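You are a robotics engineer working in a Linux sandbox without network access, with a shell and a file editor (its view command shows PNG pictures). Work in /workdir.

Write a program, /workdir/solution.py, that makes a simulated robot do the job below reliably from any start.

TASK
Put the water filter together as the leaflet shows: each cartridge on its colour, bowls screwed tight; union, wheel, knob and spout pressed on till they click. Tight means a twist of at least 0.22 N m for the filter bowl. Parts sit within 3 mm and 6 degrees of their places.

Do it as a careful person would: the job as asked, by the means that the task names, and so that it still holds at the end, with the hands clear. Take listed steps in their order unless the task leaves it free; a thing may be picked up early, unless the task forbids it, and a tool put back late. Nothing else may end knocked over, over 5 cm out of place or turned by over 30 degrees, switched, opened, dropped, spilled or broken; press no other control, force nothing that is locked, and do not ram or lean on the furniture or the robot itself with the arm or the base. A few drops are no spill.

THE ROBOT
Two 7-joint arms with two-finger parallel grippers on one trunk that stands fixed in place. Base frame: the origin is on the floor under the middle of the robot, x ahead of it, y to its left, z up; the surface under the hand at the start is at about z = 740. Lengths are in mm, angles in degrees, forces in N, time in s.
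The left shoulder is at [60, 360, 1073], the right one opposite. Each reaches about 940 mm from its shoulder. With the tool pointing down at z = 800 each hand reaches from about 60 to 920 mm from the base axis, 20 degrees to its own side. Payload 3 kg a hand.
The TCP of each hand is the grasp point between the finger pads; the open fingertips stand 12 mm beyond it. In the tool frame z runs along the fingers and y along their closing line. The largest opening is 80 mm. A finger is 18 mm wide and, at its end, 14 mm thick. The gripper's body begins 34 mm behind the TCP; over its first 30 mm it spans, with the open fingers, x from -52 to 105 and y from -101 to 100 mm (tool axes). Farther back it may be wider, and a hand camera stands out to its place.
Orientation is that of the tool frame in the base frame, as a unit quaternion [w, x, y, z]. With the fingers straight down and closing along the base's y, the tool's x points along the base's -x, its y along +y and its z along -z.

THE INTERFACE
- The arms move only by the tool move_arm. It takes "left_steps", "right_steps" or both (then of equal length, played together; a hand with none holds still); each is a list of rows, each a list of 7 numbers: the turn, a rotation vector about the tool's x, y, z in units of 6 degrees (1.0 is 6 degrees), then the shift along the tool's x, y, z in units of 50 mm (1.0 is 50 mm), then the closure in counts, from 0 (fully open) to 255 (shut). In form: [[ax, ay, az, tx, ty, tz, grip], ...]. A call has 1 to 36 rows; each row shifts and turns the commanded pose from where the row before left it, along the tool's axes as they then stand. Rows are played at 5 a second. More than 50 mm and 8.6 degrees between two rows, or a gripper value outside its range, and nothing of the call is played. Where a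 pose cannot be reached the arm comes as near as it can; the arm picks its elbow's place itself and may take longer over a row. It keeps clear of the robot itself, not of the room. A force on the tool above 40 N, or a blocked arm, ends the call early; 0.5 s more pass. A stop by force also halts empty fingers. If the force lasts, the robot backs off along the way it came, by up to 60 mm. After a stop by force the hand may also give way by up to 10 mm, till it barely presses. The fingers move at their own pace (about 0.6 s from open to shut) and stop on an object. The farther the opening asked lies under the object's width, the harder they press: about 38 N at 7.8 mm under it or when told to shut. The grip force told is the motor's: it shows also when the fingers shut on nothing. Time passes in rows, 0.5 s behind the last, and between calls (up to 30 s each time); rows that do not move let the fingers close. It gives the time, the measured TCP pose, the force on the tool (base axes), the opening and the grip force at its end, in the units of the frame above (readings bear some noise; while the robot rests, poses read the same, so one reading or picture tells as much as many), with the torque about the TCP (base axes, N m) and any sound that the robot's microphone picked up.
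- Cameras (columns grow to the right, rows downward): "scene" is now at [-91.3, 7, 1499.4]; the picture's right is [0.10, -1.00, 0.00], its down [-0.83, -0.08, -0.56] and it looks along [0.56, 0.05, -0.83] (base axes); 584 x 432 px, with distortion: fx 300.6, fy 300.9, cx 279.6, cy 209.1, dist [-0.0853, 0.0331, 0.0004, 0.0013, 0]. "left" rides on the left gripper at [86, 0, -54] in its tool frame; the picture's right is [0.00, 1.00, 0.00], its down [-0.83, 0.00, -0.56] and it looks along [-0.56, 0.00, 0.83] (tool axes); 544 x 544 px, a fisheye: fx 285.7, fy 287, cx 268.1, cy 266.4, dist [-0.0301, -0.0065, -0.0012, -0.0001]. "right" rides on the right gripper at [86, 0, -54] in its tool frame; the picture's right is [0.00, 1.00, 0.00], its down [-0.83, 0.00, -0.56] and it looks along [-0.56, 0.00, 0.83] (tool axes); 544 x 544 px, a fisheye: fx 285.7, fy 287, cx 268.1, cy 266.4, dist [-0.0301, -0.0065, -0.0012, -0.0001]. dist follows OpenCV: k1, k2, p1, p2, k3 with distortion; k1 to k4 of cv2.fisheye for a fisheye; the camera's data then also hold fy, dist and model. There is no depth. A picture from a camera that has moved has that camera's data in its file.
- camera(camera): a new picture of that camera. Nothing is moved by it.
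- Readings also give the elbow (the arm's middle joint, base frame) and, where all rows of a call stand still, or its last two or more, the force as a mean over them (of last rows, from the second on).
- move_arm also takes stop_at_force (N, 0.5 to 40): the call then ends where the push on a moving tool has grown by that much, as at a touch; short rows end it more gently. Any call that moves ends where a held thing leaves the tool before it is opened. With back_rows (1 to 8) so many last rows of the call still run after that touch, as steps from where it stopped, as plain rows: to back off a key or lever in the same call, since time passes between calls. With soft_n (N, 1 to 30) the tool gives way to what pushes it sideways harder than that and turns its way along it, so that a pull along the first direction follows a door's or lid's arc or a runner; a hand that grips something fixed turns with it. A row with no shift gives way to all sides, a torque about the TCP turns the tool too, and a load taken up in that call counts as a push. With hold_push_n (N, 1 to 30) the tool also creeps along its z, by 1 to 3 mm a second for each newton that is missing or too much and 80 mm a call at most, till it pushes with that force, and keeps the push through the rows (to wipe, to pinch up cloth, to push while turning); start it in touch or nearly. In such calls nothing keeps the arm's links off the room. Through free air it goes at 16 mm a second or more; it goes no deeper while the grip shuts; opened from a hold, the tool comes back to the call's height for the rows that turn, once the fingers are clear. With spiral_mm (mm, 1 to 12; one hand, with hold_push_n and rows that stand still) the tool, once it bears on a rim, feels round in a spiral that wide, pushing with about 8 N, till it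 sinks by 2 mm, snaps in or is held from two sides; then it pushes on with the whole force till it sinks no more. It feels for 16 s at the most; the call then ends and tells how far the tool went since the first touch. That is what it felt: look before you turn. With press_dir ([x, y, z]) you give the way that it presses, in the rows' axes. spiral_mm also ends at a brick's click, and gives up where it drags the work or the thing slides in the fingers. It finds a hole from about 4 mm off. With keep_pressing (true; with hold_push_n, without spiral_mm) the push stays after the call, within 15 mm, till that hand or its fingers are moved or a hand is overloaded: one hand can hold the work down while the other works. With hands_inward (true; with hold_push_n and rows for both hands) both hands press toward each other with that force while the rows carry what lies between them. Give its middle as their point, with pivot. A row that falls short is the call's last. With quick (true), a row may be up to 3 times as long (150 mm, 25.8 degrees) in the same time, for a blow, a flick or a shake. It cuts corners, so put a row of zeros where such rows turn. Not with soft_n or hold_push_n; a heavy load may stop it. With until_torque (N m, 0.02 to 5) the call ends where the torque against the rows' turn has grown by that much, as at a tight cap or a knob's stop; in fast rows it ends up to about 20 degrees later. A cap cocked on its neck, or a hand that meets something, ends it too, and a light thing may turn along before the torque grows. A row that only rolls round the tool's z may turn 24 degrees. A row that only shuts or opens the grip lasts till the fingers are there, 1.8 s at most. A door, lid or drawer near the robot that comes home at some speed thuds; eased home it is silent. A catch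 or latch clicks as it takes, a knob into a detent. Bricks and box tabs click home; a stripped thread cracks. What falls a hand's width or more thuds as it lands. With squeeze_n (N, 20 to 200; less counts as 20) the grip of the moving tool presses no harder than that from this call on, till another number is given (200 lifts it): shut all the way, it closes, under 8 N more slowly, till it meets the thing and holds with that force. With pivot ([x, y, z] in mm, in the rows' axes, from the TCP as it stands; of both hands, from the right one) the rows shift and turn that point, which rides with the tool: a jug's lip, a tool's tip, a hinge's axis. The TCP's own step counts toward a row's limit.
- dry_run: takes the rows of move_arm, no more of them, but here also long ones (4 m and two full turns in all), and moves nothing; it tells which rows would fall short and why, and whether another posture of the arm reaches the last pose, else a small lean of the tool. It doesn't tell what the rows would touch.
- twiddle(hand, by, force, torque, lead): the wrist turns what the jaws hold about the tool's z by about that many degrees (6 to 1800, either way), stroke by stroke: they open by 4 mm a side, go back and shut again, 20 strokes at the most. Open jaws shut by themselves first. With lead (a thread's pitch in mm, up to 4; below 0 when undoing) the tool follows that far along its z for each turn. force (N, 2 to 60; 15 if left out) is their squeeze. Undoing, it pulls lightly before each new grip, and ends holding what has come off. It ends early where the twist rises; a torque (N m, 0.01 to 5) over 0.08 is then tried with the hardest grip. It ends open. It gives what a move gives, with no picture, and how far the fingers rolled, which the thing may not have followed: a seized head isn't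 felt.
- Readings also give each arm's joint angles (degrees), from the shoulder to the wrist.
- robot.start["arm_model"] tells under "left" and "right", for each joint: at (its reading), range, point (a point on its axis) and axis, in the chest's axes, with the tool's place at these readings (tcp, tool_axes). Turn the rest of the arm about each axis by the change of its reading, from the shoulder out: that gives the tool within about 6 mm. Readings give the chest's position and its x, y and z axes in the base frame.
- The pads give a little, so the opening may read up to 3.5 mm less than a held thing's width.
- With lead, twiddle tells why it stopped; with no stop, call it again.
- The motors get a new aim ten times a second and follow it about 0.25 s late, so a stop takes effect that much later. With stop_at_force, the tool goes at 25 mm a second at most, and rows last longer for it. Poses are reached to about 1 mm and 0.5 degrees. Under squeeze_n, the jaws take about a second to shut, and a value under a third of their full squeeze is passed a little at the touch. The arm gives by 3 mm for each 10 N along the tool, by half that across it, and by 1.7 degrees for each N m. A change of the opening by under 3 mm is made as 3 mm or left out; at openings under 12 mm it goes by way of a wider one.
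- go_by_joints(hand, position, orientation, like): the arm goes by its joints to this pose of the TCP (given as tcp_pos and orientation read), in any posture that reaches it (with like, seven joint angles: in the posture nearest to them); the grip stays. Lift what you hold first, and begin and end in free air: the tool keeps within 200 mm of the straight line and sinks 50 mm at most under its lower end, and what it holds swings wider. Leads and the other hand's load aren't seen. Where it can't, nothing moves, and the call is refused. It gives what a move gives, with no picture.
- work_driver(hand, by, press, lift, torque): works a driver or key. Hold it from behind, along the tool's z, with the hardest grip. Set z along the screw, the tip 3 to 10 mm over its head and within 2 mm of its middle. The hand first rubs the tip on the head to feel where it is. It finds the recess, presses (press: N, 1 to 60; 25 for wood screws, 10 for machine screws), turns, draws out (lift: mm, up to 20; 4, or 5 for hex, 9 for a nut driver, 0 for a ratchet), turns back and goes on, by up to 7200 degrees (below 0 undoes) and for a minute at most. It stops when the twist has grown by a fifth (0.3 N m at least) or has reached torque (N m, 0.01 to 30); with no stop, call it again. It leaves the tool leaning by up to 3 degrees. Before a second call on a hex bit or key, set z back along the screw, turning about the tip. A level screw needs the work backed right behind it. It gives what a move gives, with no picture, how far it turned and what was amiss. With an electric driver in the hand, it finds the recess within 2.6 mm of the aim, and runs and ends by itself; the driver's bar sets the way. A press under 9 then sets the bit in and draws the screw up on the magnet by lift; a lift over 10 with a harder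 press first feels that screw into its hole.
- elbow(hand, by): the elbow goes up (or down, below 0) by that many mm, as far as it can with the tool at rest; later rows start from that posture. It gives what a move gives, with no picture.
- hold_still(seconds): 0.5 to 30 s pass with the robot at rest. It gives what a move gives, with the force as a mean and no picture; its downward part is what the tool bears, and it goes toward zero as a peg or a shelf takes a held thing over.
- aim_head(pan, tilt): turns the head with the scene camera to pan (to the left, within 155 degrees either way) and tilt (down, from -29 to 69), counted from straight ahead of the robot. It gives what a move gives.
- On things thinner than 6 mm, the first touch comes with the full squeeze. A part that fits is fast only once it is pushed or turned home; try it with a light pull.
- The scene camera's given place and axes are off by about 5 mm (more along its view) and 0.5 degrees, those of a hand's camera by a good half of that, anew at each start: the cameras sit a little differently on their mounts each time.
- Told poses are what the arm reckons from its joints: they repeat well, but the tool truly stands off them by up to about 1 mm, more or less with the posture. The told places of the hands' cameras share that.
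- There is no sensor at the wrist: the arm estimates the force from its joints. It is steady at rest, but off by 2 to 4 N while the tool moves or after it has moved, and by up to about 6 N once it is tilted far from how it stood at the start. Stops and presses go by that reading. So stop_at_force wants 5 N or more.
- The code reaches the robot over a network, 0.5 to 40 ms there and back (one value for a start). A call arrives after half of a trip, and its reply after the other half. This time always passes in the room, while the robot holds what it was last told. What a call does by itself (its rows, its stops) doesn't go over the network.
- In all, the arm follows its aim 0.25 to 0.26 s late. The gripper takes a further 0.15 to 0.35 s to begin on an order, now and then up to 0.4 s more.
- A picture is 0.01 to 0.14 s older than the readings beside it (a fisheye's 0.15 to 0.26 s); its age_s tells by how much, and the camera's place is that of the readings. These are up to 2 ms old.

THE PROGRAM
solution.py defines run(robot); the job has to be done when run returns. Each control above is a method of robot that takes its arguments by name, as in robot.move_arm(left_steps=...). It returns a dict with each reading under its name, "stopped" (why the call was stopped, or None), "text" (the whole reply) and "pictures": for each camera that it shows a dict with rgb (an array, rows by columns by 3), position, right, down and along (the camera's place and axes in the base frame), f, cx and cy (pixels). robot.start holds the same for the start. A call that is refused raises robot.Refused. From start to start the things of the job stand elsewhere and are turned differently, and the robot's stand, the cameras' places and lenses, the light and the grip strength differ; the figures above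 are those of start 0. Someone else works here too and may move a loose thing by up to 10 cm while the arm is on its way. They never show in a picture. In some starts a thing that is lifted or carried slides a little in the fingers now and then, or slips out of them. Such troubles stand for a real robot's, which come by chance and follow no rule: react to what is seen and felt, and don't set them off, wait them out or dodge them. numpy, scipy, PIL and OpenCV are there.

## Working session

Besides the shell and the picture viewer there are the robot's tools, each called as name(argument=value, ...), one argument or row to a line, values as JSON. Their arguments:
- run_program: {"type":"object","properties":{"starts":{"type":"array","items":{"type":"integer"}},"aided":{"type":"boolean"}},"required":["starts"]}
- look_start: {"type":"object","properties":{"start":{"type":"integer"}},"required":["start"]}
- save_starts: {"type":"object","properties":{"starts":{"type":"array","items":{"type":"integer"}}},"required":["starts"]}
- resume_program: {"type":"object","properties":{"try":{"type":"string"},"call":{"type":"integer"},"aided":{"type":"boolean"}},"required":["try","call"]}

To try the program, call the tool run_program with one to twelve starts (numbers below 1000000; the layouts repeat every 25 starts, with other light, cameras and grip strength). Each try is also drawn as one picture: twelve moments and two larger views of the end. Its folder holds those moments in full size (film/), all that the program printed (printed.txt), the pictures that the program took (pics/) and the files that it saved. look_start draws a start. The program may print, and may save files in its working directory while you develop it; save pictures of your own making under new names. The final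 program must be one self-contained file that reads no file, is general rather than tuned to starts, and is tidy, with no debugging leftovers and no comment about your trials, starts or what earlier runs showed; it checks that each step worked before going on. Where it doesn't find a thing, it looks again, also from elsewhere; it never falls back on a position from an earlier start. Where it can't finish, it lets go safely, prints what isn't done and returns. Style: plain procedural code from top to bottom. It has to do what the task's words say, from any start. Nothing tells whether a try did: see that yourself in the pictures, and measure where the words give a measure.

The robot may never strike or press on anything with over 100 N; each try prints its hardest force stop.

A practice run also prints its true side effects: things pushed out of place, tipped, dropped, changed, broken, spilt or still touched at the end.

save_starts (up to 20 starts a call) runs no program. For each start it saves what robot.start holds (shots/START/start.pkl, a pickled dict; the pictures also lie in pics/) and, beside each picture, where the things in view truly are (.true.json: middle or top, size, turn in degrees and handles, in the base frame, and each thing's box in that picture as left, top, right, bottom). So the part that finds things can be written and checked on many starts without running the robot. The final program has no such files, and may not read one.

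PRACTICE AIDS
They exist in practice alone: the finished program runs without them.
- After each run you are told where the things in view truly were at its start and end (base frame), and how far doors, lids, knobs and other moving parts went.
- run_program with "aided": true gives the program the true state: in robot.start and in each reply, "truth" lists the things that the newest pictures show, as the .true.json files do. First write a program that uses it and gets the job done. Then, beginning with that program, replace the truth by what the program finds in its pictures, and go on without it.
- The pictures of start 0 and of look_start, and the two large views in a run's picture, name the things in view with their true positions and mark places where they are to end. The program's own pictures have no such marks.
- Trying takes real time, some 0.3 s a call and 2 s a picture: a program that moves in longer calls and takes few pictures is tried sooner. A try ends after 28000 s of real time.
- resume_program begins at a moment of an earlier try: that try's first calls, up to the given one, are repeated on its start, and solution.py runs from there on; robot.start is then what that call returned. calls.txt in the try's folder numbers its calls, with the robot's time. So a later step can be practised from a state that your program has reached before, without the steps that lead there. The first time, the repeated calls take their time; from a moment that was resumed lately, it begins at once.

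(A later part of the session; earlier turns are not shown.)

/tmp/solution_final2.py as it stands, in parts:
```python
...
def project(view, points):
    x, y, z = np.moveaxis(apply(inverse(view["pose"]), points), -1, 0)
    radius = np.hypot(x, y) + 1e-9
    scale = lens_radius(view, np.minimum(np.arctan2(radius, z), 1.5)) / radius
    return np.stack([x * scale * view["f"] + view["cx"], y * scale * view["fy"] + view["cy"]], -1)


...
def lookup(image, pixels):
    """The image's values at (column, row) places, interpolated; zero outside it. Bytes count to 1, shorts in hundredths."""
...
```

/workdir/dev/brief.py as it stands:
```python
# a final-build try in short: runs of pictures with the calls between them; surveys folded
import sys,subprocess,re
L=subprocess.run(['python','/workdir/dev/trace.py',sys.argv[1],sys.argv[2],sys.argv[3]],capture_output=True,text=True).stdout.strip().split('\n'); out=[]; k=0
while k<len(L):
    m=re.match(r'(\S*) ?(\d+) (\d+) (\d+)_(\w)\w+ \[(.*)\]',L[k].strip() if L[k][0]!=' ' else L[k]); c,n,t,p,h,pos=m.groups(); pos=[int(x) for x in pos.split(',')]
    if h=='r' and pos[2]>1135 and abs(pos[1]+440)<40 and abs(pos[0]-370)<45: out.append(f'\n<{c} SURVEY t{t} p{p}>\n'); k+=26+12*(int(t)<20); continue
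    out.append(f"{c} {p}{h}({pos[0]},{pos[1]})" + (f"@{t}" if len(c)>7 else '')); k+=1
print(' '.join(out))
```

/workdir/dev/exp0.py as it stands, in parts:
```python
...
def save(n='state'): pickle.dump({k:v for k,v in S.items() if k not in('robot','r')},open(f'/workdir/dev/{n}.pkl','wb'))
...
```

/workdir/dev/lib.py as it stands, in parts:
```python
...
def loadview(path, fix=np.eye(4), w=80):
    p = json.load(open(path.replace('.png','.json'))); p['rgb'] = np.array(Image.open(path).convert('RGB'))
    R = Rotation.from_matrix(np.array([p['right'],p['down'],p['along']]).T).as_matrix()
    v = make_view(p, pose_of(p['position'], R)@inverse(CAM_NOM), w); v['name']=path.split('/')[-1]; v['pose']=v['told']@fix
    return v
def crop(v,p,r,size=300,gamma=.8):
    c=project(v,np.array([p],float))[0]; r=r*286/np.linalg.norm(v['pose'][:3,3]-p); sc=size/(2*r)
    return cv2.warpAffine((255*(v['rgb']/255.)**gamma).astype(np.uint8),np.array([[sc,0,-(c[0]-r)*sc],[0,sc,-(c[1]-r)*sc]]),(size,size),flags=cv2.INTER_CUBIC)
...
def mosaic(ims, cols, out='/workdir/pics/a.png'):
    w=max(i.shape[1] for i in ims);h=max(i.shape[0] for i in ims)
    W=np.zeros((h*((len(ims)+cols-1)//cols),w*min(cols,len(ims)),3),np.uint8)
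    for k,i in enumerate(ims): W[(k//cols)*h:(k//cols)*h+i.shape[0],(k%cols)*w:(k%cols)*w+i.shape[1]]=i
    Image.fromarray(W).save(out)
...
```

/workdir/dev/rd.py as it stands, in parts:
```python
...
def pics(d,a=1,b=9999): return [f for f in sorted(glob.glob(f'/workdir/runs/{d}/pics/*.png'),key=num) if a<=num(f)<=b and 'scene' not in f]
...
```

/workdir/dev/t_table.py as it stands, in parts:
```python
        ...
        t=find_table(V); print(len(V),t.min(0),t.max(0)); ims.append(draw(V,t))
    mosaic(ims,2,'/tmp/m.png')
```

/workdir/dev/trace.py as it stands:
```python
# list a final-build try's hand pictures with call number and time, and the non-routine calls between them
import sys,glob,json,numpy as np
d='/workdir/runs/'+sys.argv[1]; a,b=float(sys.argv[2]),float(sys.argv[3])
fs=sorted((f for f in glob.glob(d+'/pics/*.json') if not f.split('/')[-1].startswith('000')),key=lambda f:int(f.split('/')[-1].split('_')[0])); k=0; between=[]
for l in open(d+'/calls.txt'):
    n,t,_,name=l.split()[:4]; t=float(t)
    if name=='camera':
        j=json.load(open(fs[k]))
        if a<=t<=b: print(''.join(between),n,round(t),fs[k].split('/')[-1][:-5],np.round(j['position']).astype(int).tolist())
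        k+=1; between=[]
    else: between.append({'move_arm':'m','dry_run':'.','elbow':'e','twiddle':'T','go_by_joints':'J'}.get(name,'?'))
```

View /workdir/runs/053_start249/film.png

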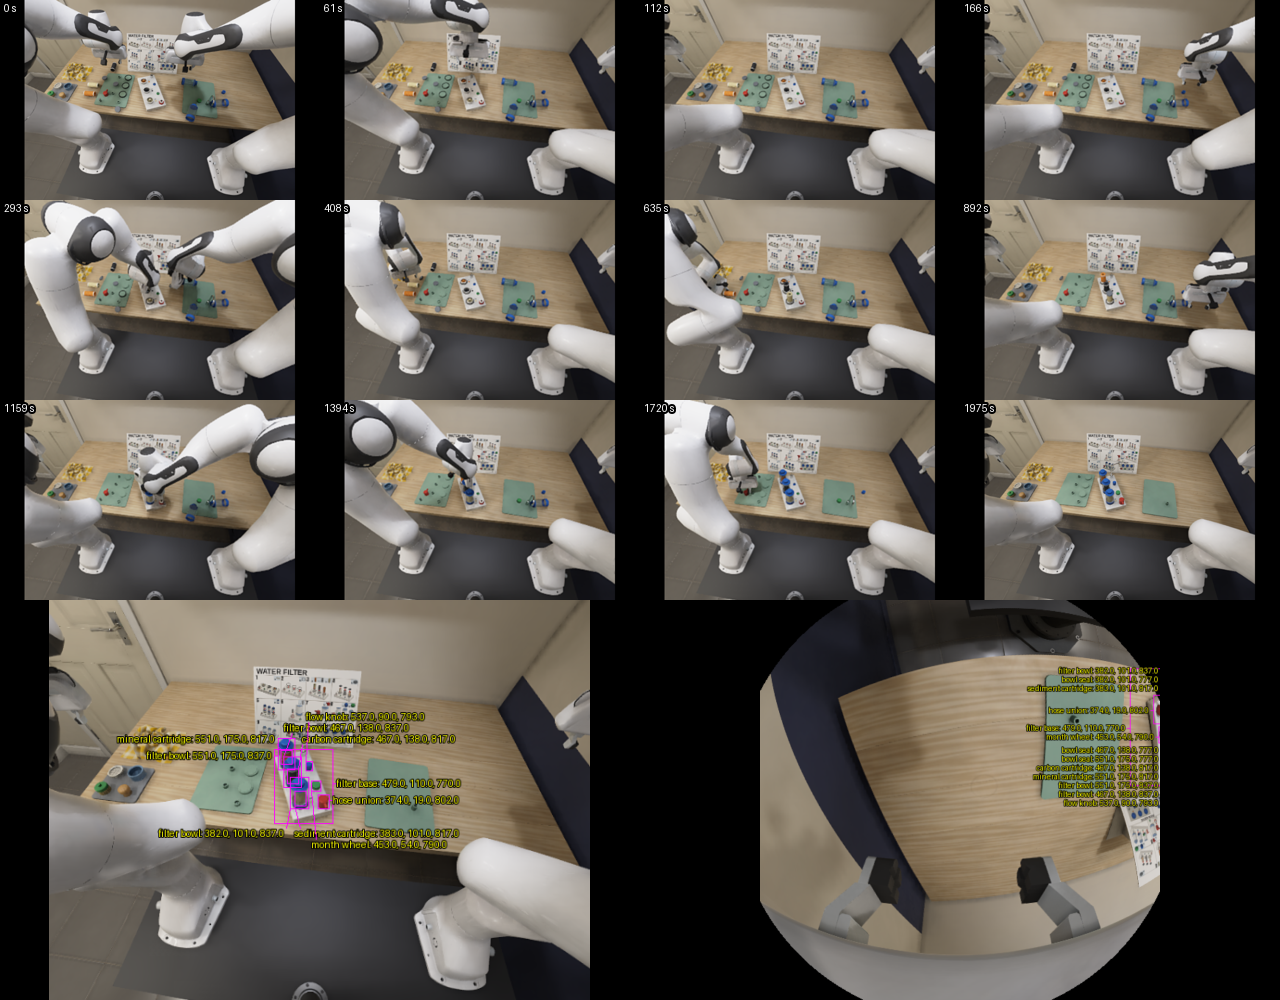

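```bash
cd /workdir; cat > /tmp/m.py <<'E'
import glob
from PIL import Image, ImageDraw
ev=[(249,506),(231,711),(240,493),(240,665),(245,830),(245,919),(226,324),(226,754),(228,700),(228,885),(237,574),(237,888),(244,393),(244,884)]
S=300
for part,out in ((ev[:7],'/tmp/m1.png'),(ev[7:],'/tmp/m2.png')):
    W=Image.new('RGB',(5*S,7*S))
    for r,(s,p) in enumerate(part):
        fs=sorted((f for f in glob.glob(f'runs/053_start{s}/pics/*.png') if 'scene' not in f and int(f.split('/')[-1].split('_')[0])<p),key=lambda f:int(f.split('/')[-1].split('_')[0]))[-5:]
        for k,f in enumerate(fs):
            im=Image.open(f).convert('RGB').crop((92,90,452,450)).resize((S,S),Image.LANCZOS); ImageDraw.Draw(im).text((3,3),f"{s} {f.split('/')[-1]}",fill=(255,255,0)); W.paste(im,(k*S,r*S))
    W.save(out)
E
python /tmp/m.py; for e in "249 700 790" "231 1240 1330" "240 620 710" "240 900 970" "245 1440 1515" "245 1590 1645" "226 360 435" "226 1250 1322" "228 1210 1290" "228 1580 1660" "237 850 922" "237 1590 1665" "244 490 560" "244 1510 1590"; do set -- $e; echo "== $1: $(python dev/brief.py 053_start$1 $2 $3 | tr '\n' ' ')"; done
```

```text
== 249: mmmm.m.m 463l(541,260)@704 .m 467l(430,392) .m 470l(518,476) .m 473l(437,394) .mmm.m 480l(471,93) .mm 484l(470,91)  485r(518,-130) mmmm.m.m 495l(468,91)@758 .m 498l(485,504) .m 501l(571,591)  <.m.m SURVEY t779 p506>  
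== 231: m.mTTmmm.m 676r(527,-182)@1255 .m 679r(424,346) .m 682r(268,368) .m 685r(214,348) .mmm.m 692r(276,77) mmmm.m.m 702l(282,77)@1310 .m 705l(368,162)  <e.m.m SURVEY t1324 p711>  
== 240: .m 441l(388,315) .m 445l(434,319) .mmm.m 452l(623,13) .mm 456l(622,12)  457r(522,-323) mmmm.m.m 467l(621,13)@659 .m.mm 473r(488,243) .m 476r(576,155) .m 479r(492,181) .mmm.m 487r(491,178)  <mmm.m SURVEY t705 p493>  
== 240: e.m 623r(565,-372) .mmme.m 632r(407,-127) mmmm.me.m 642l(298,-37)@935 .m 645l(427,38) e.m 649l(426,39) .mmm.m 656l(471,44)  <mmm.m.m SURVEY t964 p665>  
== 245: .mm 788l(475,291)  789r(463,-73) mmm 793l(475,291)  794r(463,-73) mmmmmm.m.m 805l(476,294)@1474 .m.m 811r(381,-349) .m 814r(519,-412) .m 817r(569,-286) .mmm.m 824r(569,-285)  <mmm.m SURVEY t1511 p830>  
== 245: .m 907r(436,-352) .m 910r(289,-353) .m 913r(400,-349) .m 916r(532,-395)  <.m SURVEY t1642 p919>  
== 226: .m 283l(578,510) .m 286l(428,509) .m 290l(430,438) .mmm.m 297l(462,75) .mm 302l(462,74)  303r(509,-147) mmmm.m.m 312l(461,74)@410 .m 316l(539,465) .m 319l(669,540)  <.m.m SURVEY t432 p324>  
== 226: m.mTTmmm.m 732l(465,183)@1266 .m.m 737r(489,-477) .m 740r(414,-347) .m 743r(536,-462)  <.mmmmmm.m SURVEY t1319 p754>  
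== 228: .m 664r(638,-336) .m 667r(455,-354) .mmm.m 674r(431,-175) mmmm.m 681r(358,-95) .m 684r(491,-157) e.m 688r(429,-40)  <.mmmmmme.m SURVEY t1284 p700>  
== 228: .m.m 842l(556,279) .m 845l(439,312) .m 848l(471,318) .mmm.m 855l(856,452) mmmm.m 862l(758,321) e.m 866l(725,438) .m 869l(805,400) .mmm.m 876l(769,342)  <mmm.m.m SURVEY t1654 p885>  
== 237: .m 534r(505,-548) .m 537r(507,-398) e.m 542r(550,-495) .mmm.mm 550r(597,-169) mmmm.m 557r(530,-186) .m 560r(456,-56) .m 563r(448,-77)  <.mmmmmm.m SURVEY t919 p574>  
== 237: mmmm.me.mmmmm.m 866r(317,101)@1599 .mm 870r(244,235) .m 873r(382,178) .m 876r(230,233) .mmm.m 883r(305,154)  <mm.m SURVEY t1661 p888>  
== 244: mmmme.mm 353l(534,161)@497 .m 356l(608,291) .m 359l(629,289) .mmm.m 367l(539,99) .mm 371l(540,96)  372r(611,-259) mmmm.m.m 382l(539,98)@539 .m 385l(620,420) .m 388l(622,569)  <.m.m SURVEY t557 p393>  
== 244: e.m.m 839l(452,391) .m 842l(482,507) .m 845l(464,416) .mmm.m 852l(572,99) .mm 856l(571,99)  857r(697,-130) mmmm.m.mmmmm.m 873l(571,100)@1564 .m 876l(451,550) .m 879l(359,470)  <.m.m SURVEY t1586 p884>  
```

View /tmp/m1.png

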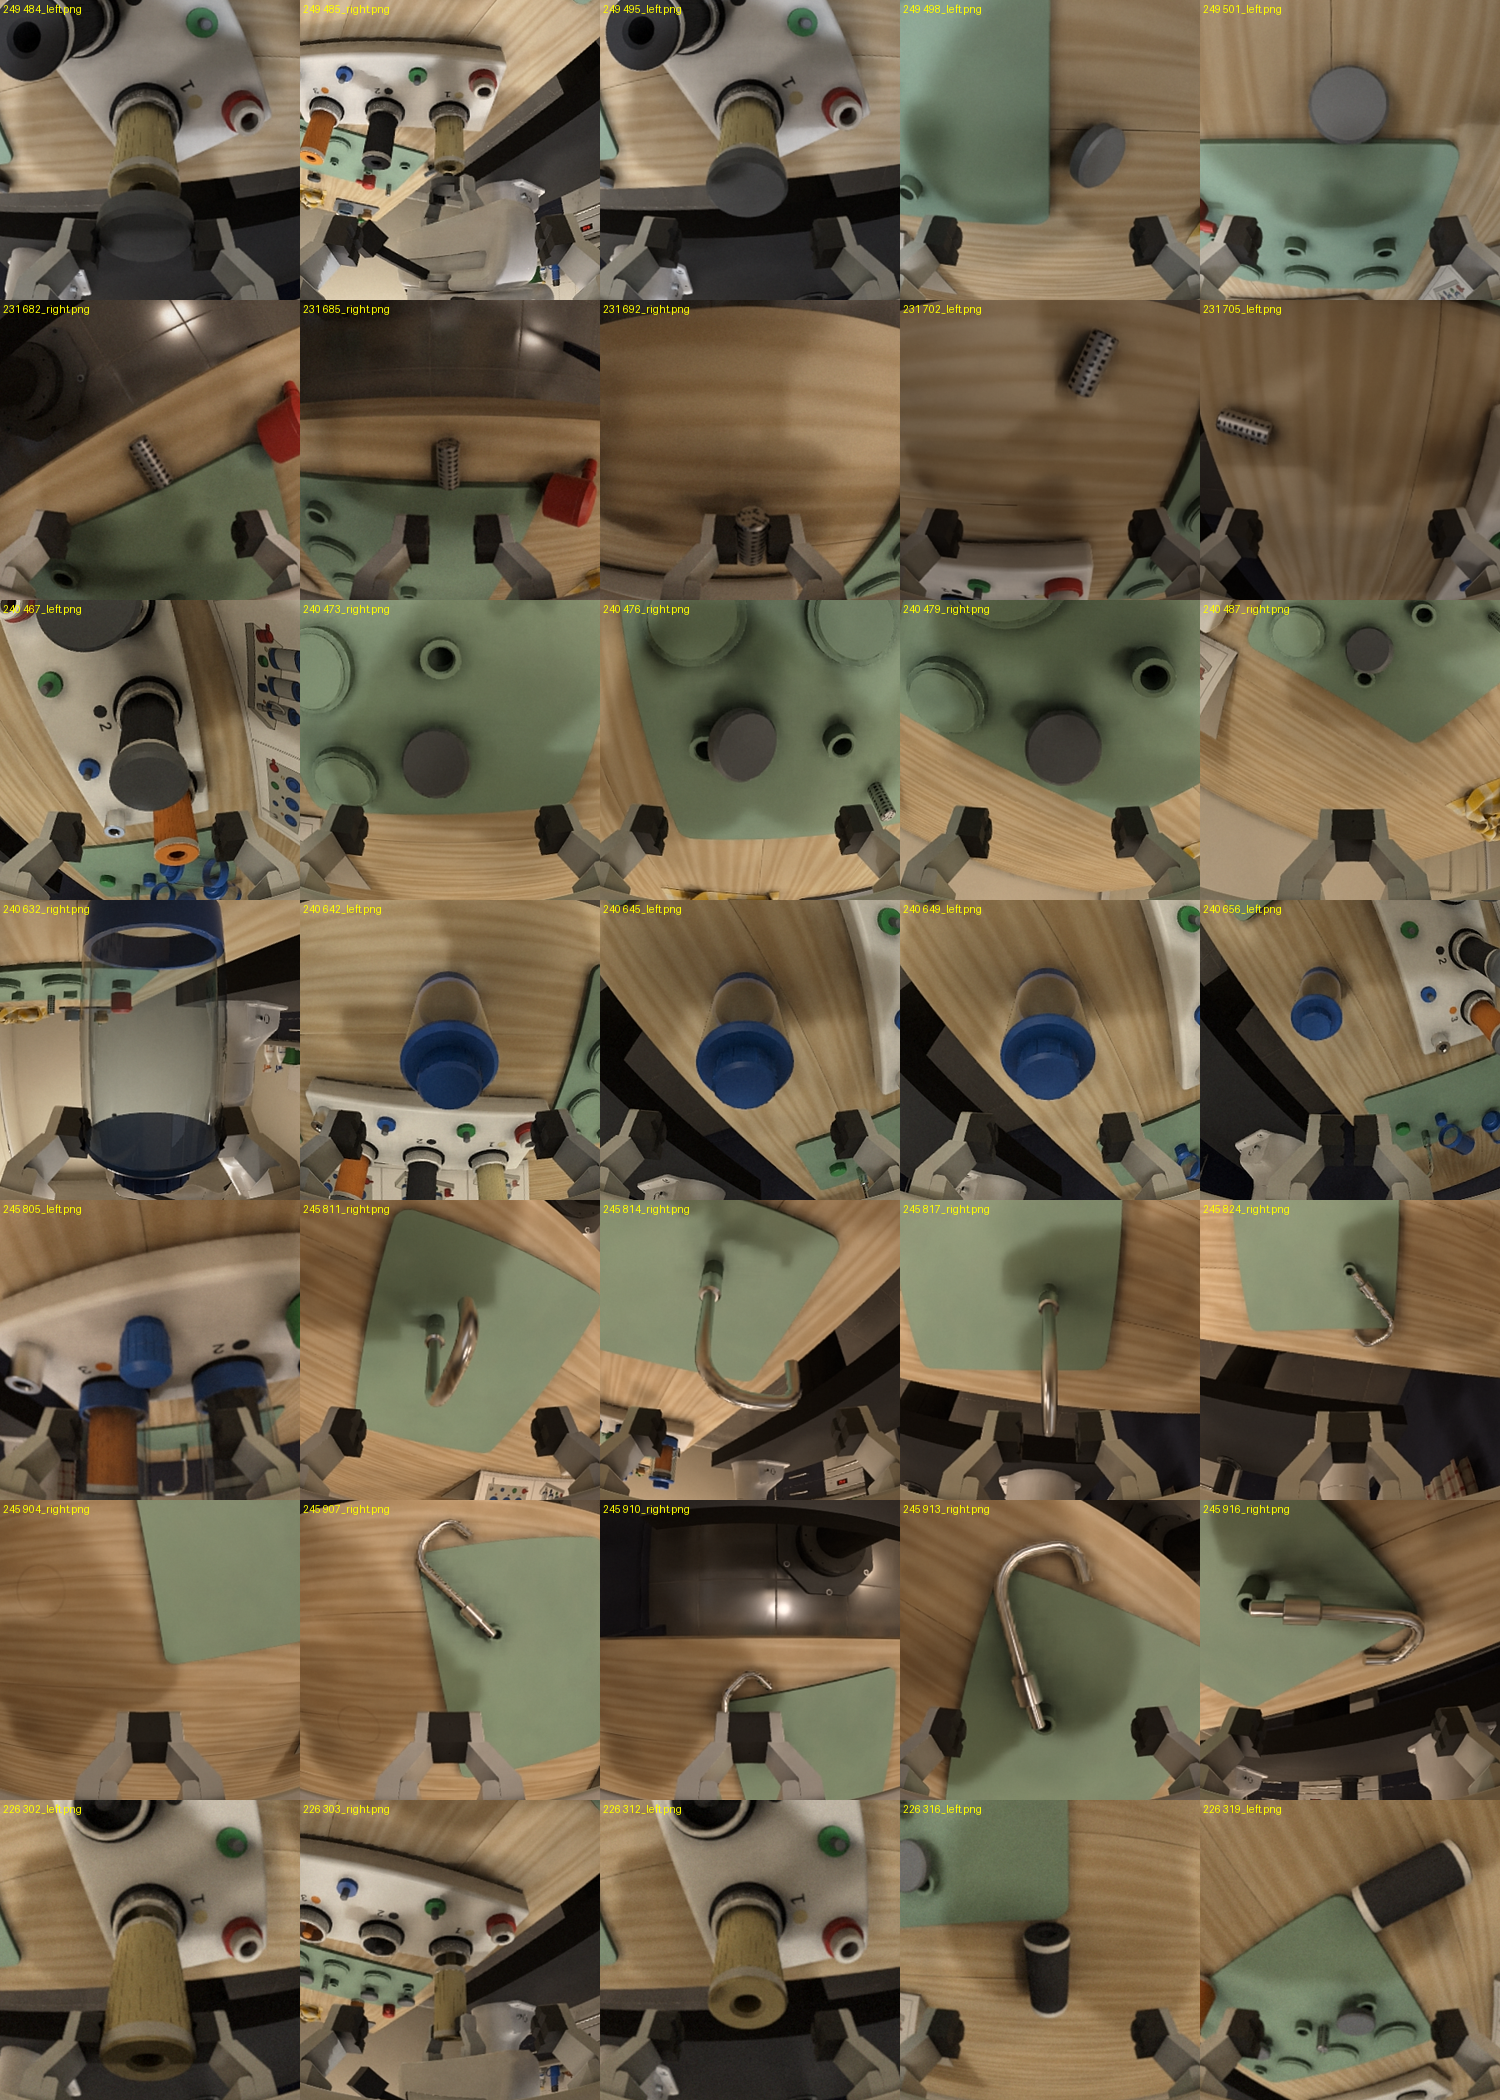

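View /tmp/m2.png

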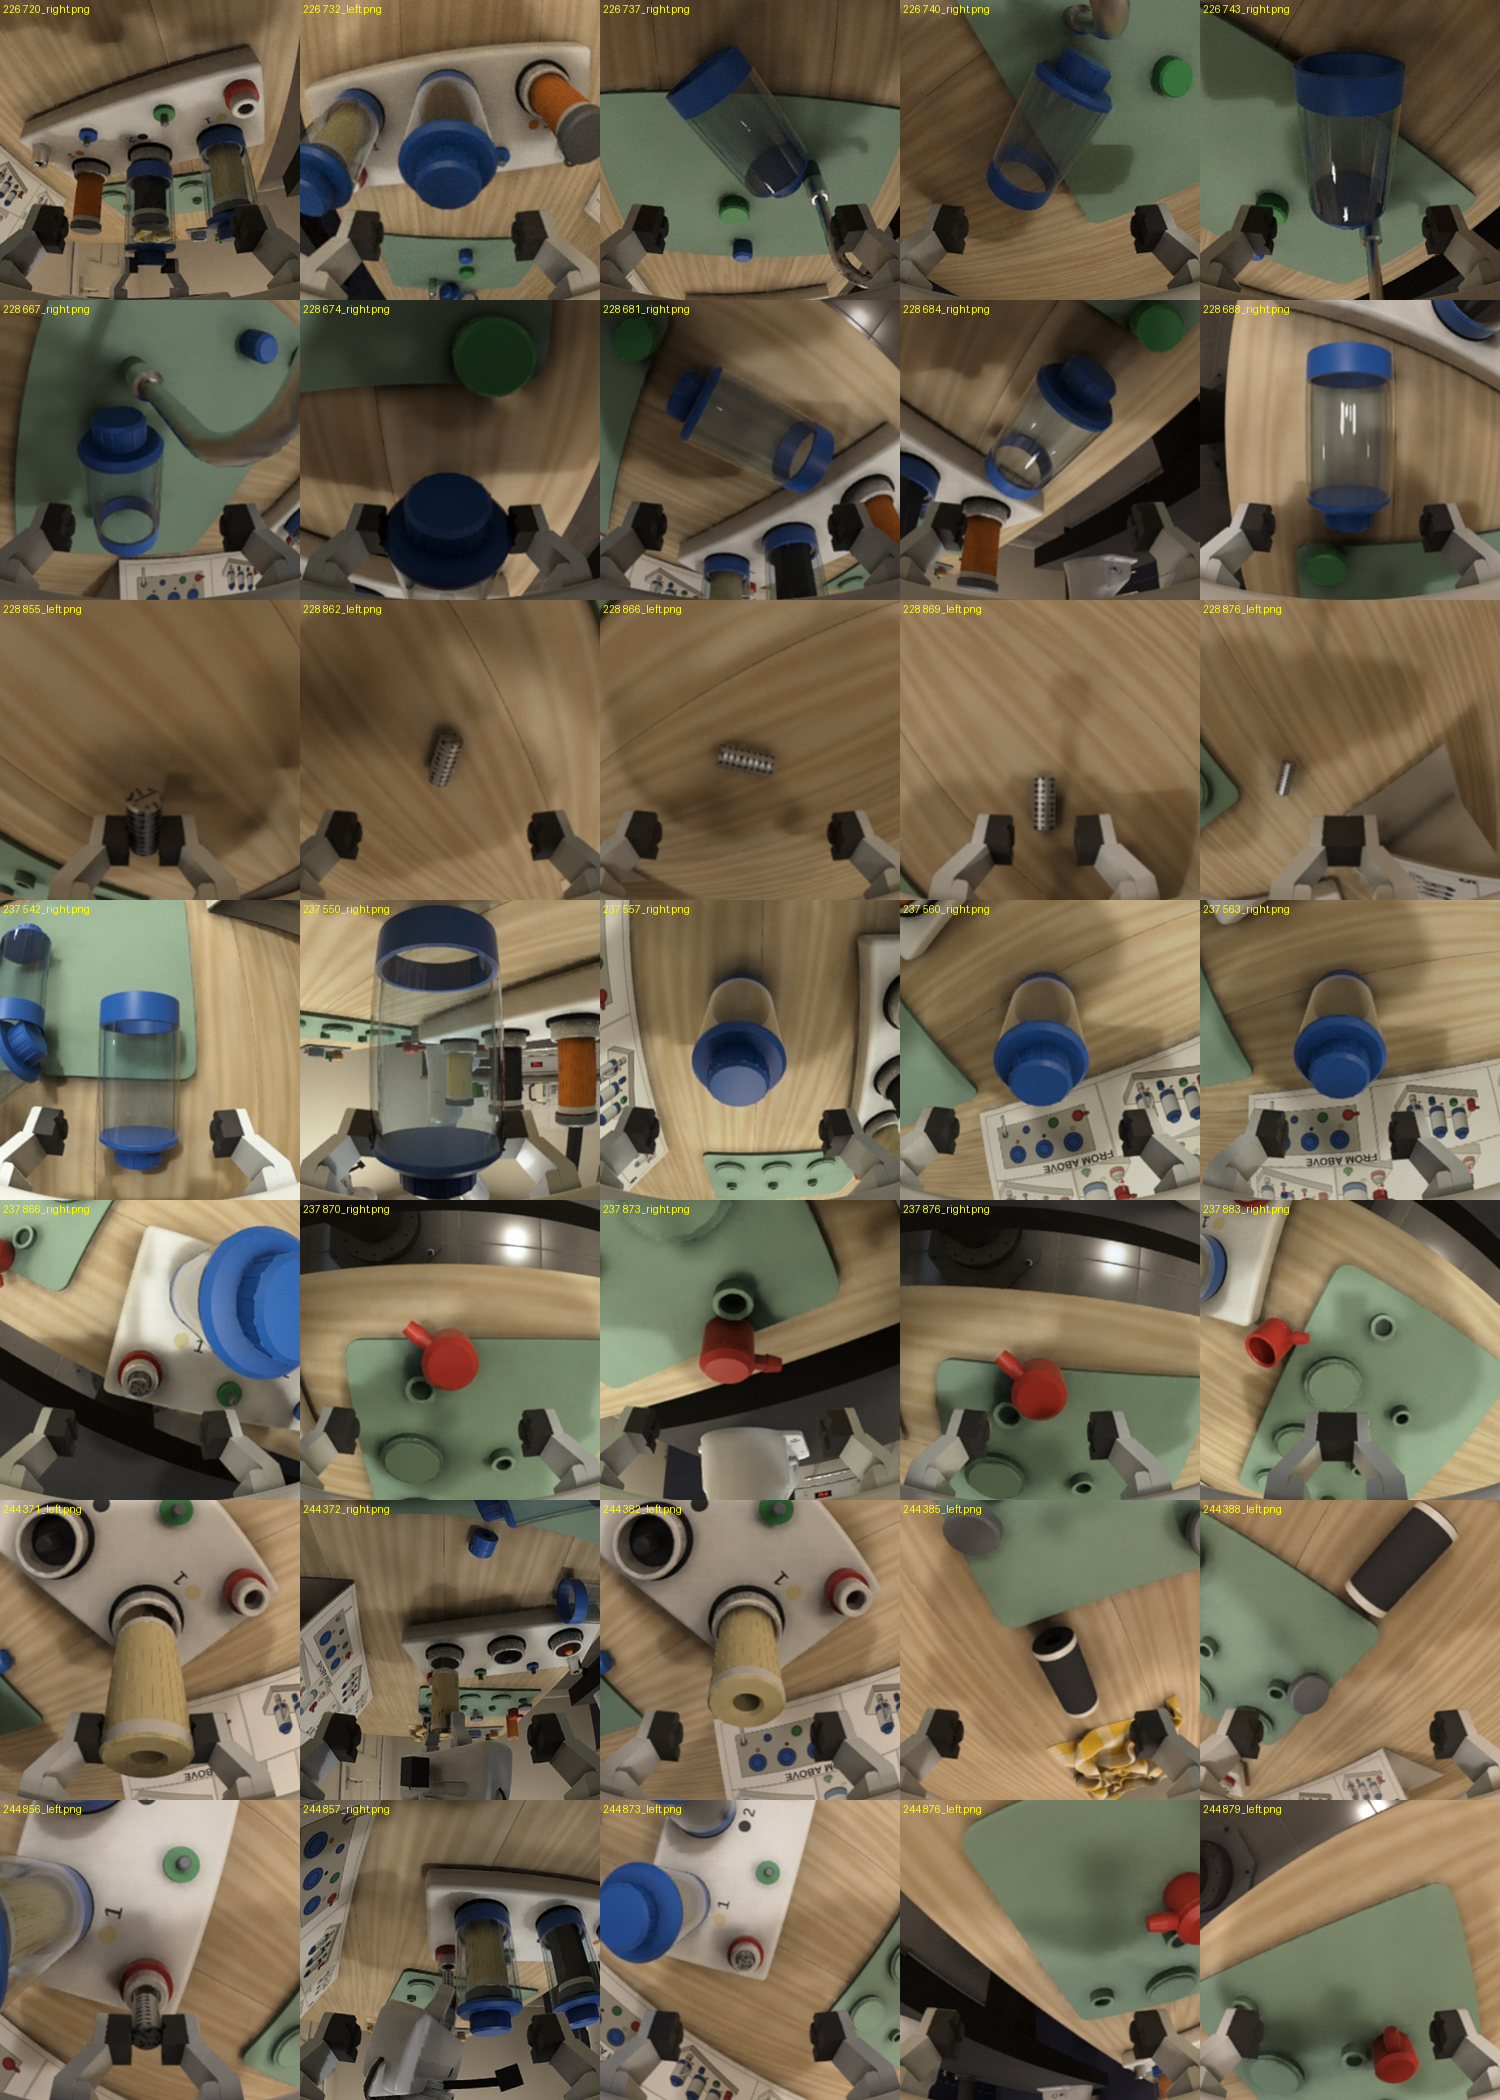

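```bash
cd /workdir/dev; cat > t_tmp.py <<'E'
from rd import *
ims=[]
for d,p,a,b in (('053_start226',[624,464,780],230,320),('053_start244',[666,493,780],230,390)):
    row=[]
    for f in pics(d,a,b):
        v=loadview(f); px=project(v,np.array([p],float))[0]
        if lookup(v['clear'],px[None])[0]>0.5:
            im=crop(v,np.array(p,float),130,200); cv2.putText(im,d[-3:]+' '+v['name'][:-4],(2,12),0,.4,(255,255,0),1); row.append(im)
    row=row[-16:]; ims+=row+[np.zeros((200,200,3),np.uint8)]*(-len(row)%8)
mosaic(ims,8,'/tmp/m.png')
E
python t_tmp.py; rm t_tmp.py; cd ..; python dev/brief.py 053_start226 300 435; python dev/brief.py 053_start244 380 560
```

```text
.m 240l(518,345) .m 243l(400,321) .m 246l(491,344) .mmm.m 254l(615,183) .mm 258l(614,183)  259r(490,-146) mmmm.m.m 269l(612,182)@343 m.mmmmm.m 280l(625,166)@357 .m 283l(578,510) .m 286l(428,509) .m 290l(430,438) .mmm.m 297l(462,75) .mm 302l(462,74)  303r(509,-147) mmmm.m.m 312l(461,74)@410 .m 316l(539,465) .m 319l(669,540) 
<.m.m SURVEY t432 p324>

.m 286l(599,483) .m 289l(526,611) .m 293l(589,495) .mmm.m 300l(816,387) mmmm.m 308l(730,461) .m 311l(859,536) .m 314l(821,561) .mmm.m 322l(582,274) mmmm.m 329l(437,161) .m 333l(511,290) .m 336l(500,194) .mmm.m 343l(687,250) mmmme.mm 353l(534,161)@497 .m 356l(608,291) .m 359l(629,289) .mmm.m 367l(539,99) .mm 371l(540,96)  372r(611,-259) mmmm.m.m 382l(539,98)@539 .m 385l(620,420) .m 388l(622,569) 
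<.m.m SURVEY t557 p393>
```

View /tmp/m.png

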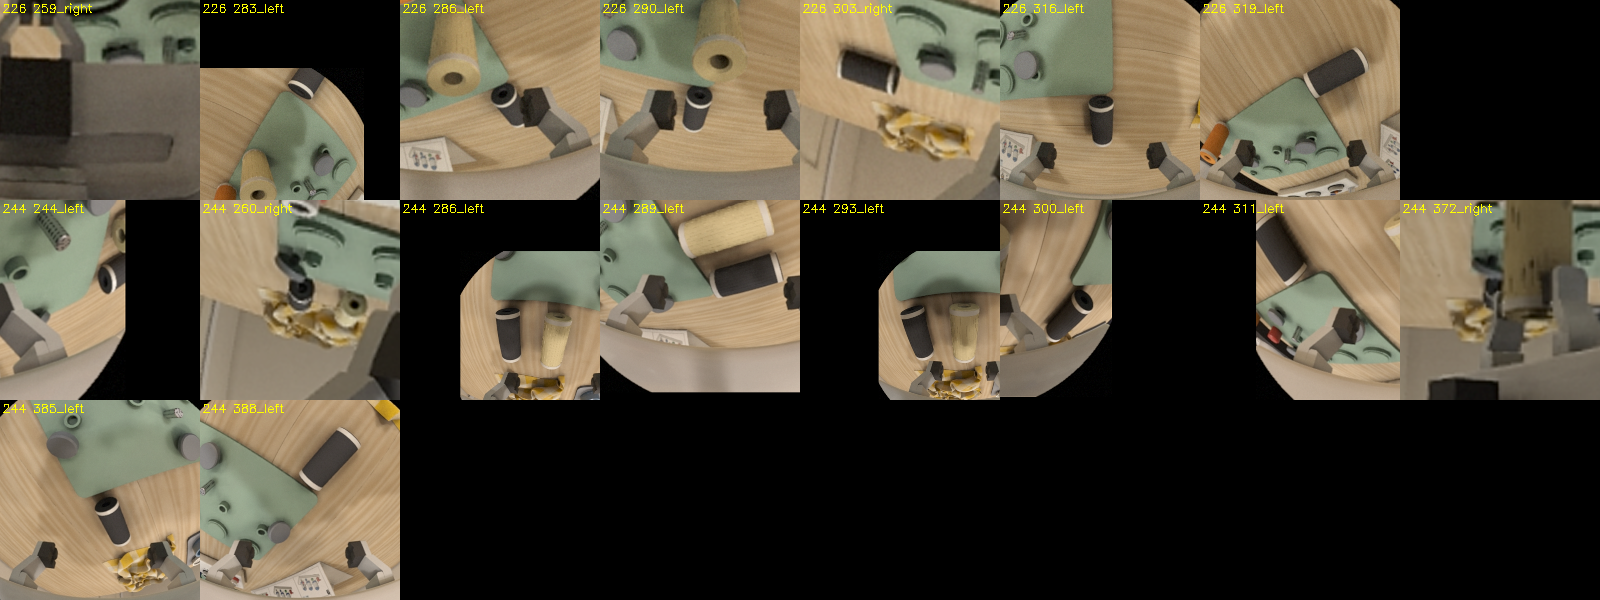

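```bash
cd /workdir/dev; cat > t_tmp.py <<'E'
from rd import *
ims=[]
for d,p,a,b in (('053_start226',[624,464,780],0,282),('053_start244',[666,493,780],0,262)):
    row=[]
    for f in pics(d,a,b):
        v=loadview(f); px=project(v,np.array([p],float))[0]
        if lookup(v['clear'],px[None])[0]>0.5:
            im=crop(v,np.array(p,float),130,200); cv2.putText(im,d[-3:]+' '+v['name'][:-4],(2,12),0,.4,(255,255,0),1); row.append(im)
    row=row[-32:]; ims+=row+[np.zeros((200,200,3),np.uint8)]*(-len(row)%8)
mosaic(ims,8,'/tmp/m.png')
E
python t_tmp.py; rm t_tmp.py; cd ..; python dev/trace.py 053_start226 130 300 | cut -c1-60 | tr '\n' ';'
```

```text
.m 102 131 120_right [415, -144, 1012];.m 105 133 123_right [276, -142, 1016];.m 108 136 127_right [275, -294, 1016];.m 111 139 130_right [416, -293, 1012];.m 114 142 133_right [551, -294, 1001];.m 117 144 137_right [551, -443, 1002];.m 120 147 140_right [416, -444, 1012];.m 123 150 143_right [275, -444, 1016];.m.m 128 188 149_left [664, 335, 880];.m 131 192 153_left [546, 366, 879];.m 134 196 156_left [615, 377, 856];.mmm.m 141 206 164_left [447, 137, 896];.mm 145 214 168_left [449, 138, 870]; 146 214 169_right [377, -183, 928];mmmme.m.m 156 228 180_left [446, 137, 897];m.mmmmm.m 166 240 191_left [426, 152, 889];.m 169 245 195_left [578, 333, 879];.m 172 249 198_left [462, 364, 879];e.m 176 256 203_left [573, 349, 856];.mmm.m 183 264 210_left [540, 151, 896];.mm 187 272 215_left [540, 150, 869]; 188 272 216_right [397, -160, 928];mmmm.m.m 197 285 226_left [537, 151, 897];m.mmmmm.m 207 299 237_left [516, 167, 888];
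```

View /tmp/m.png

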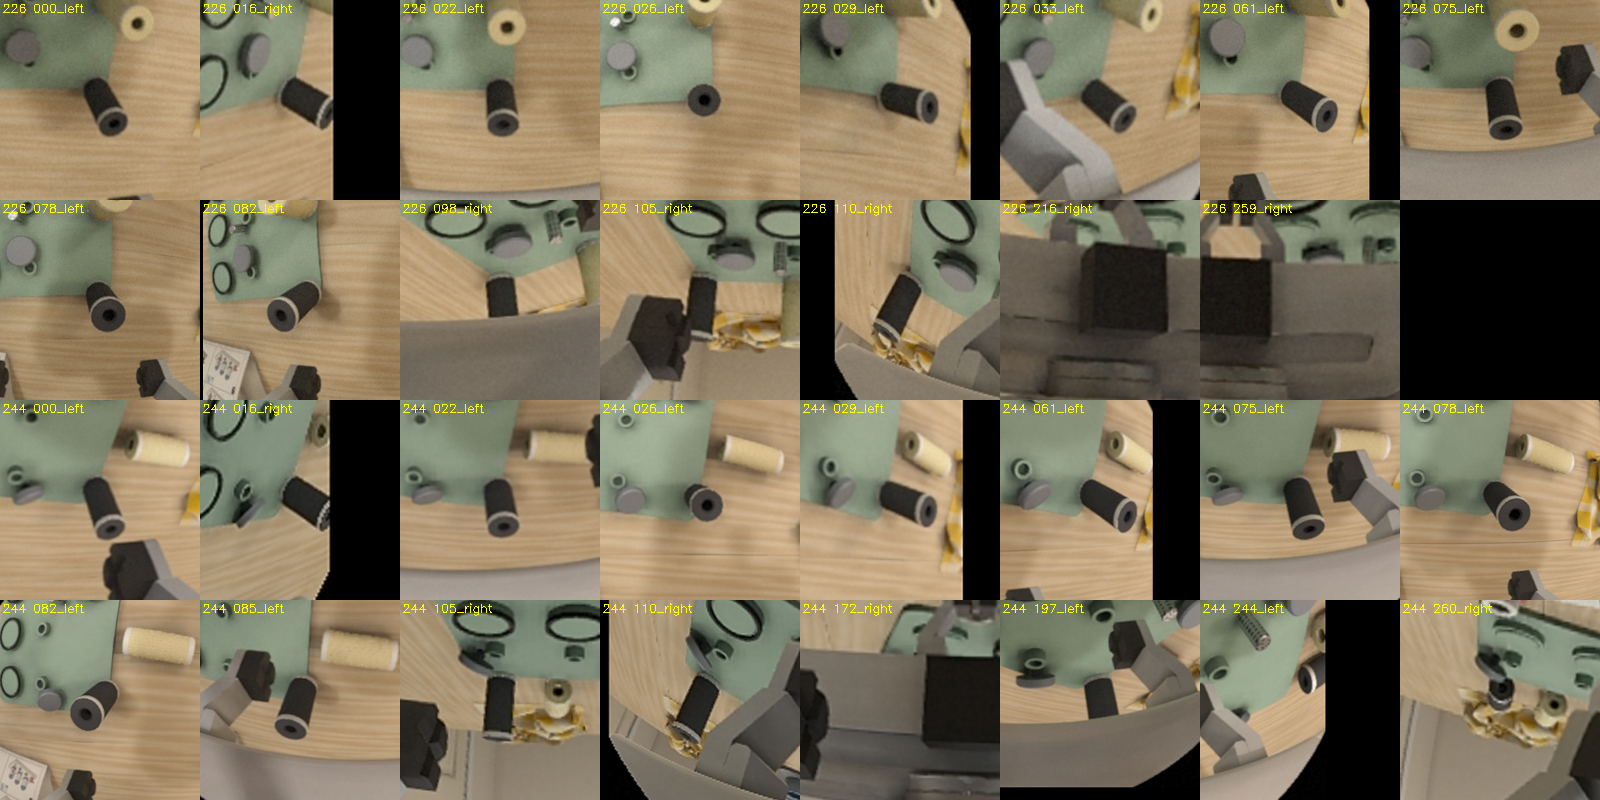

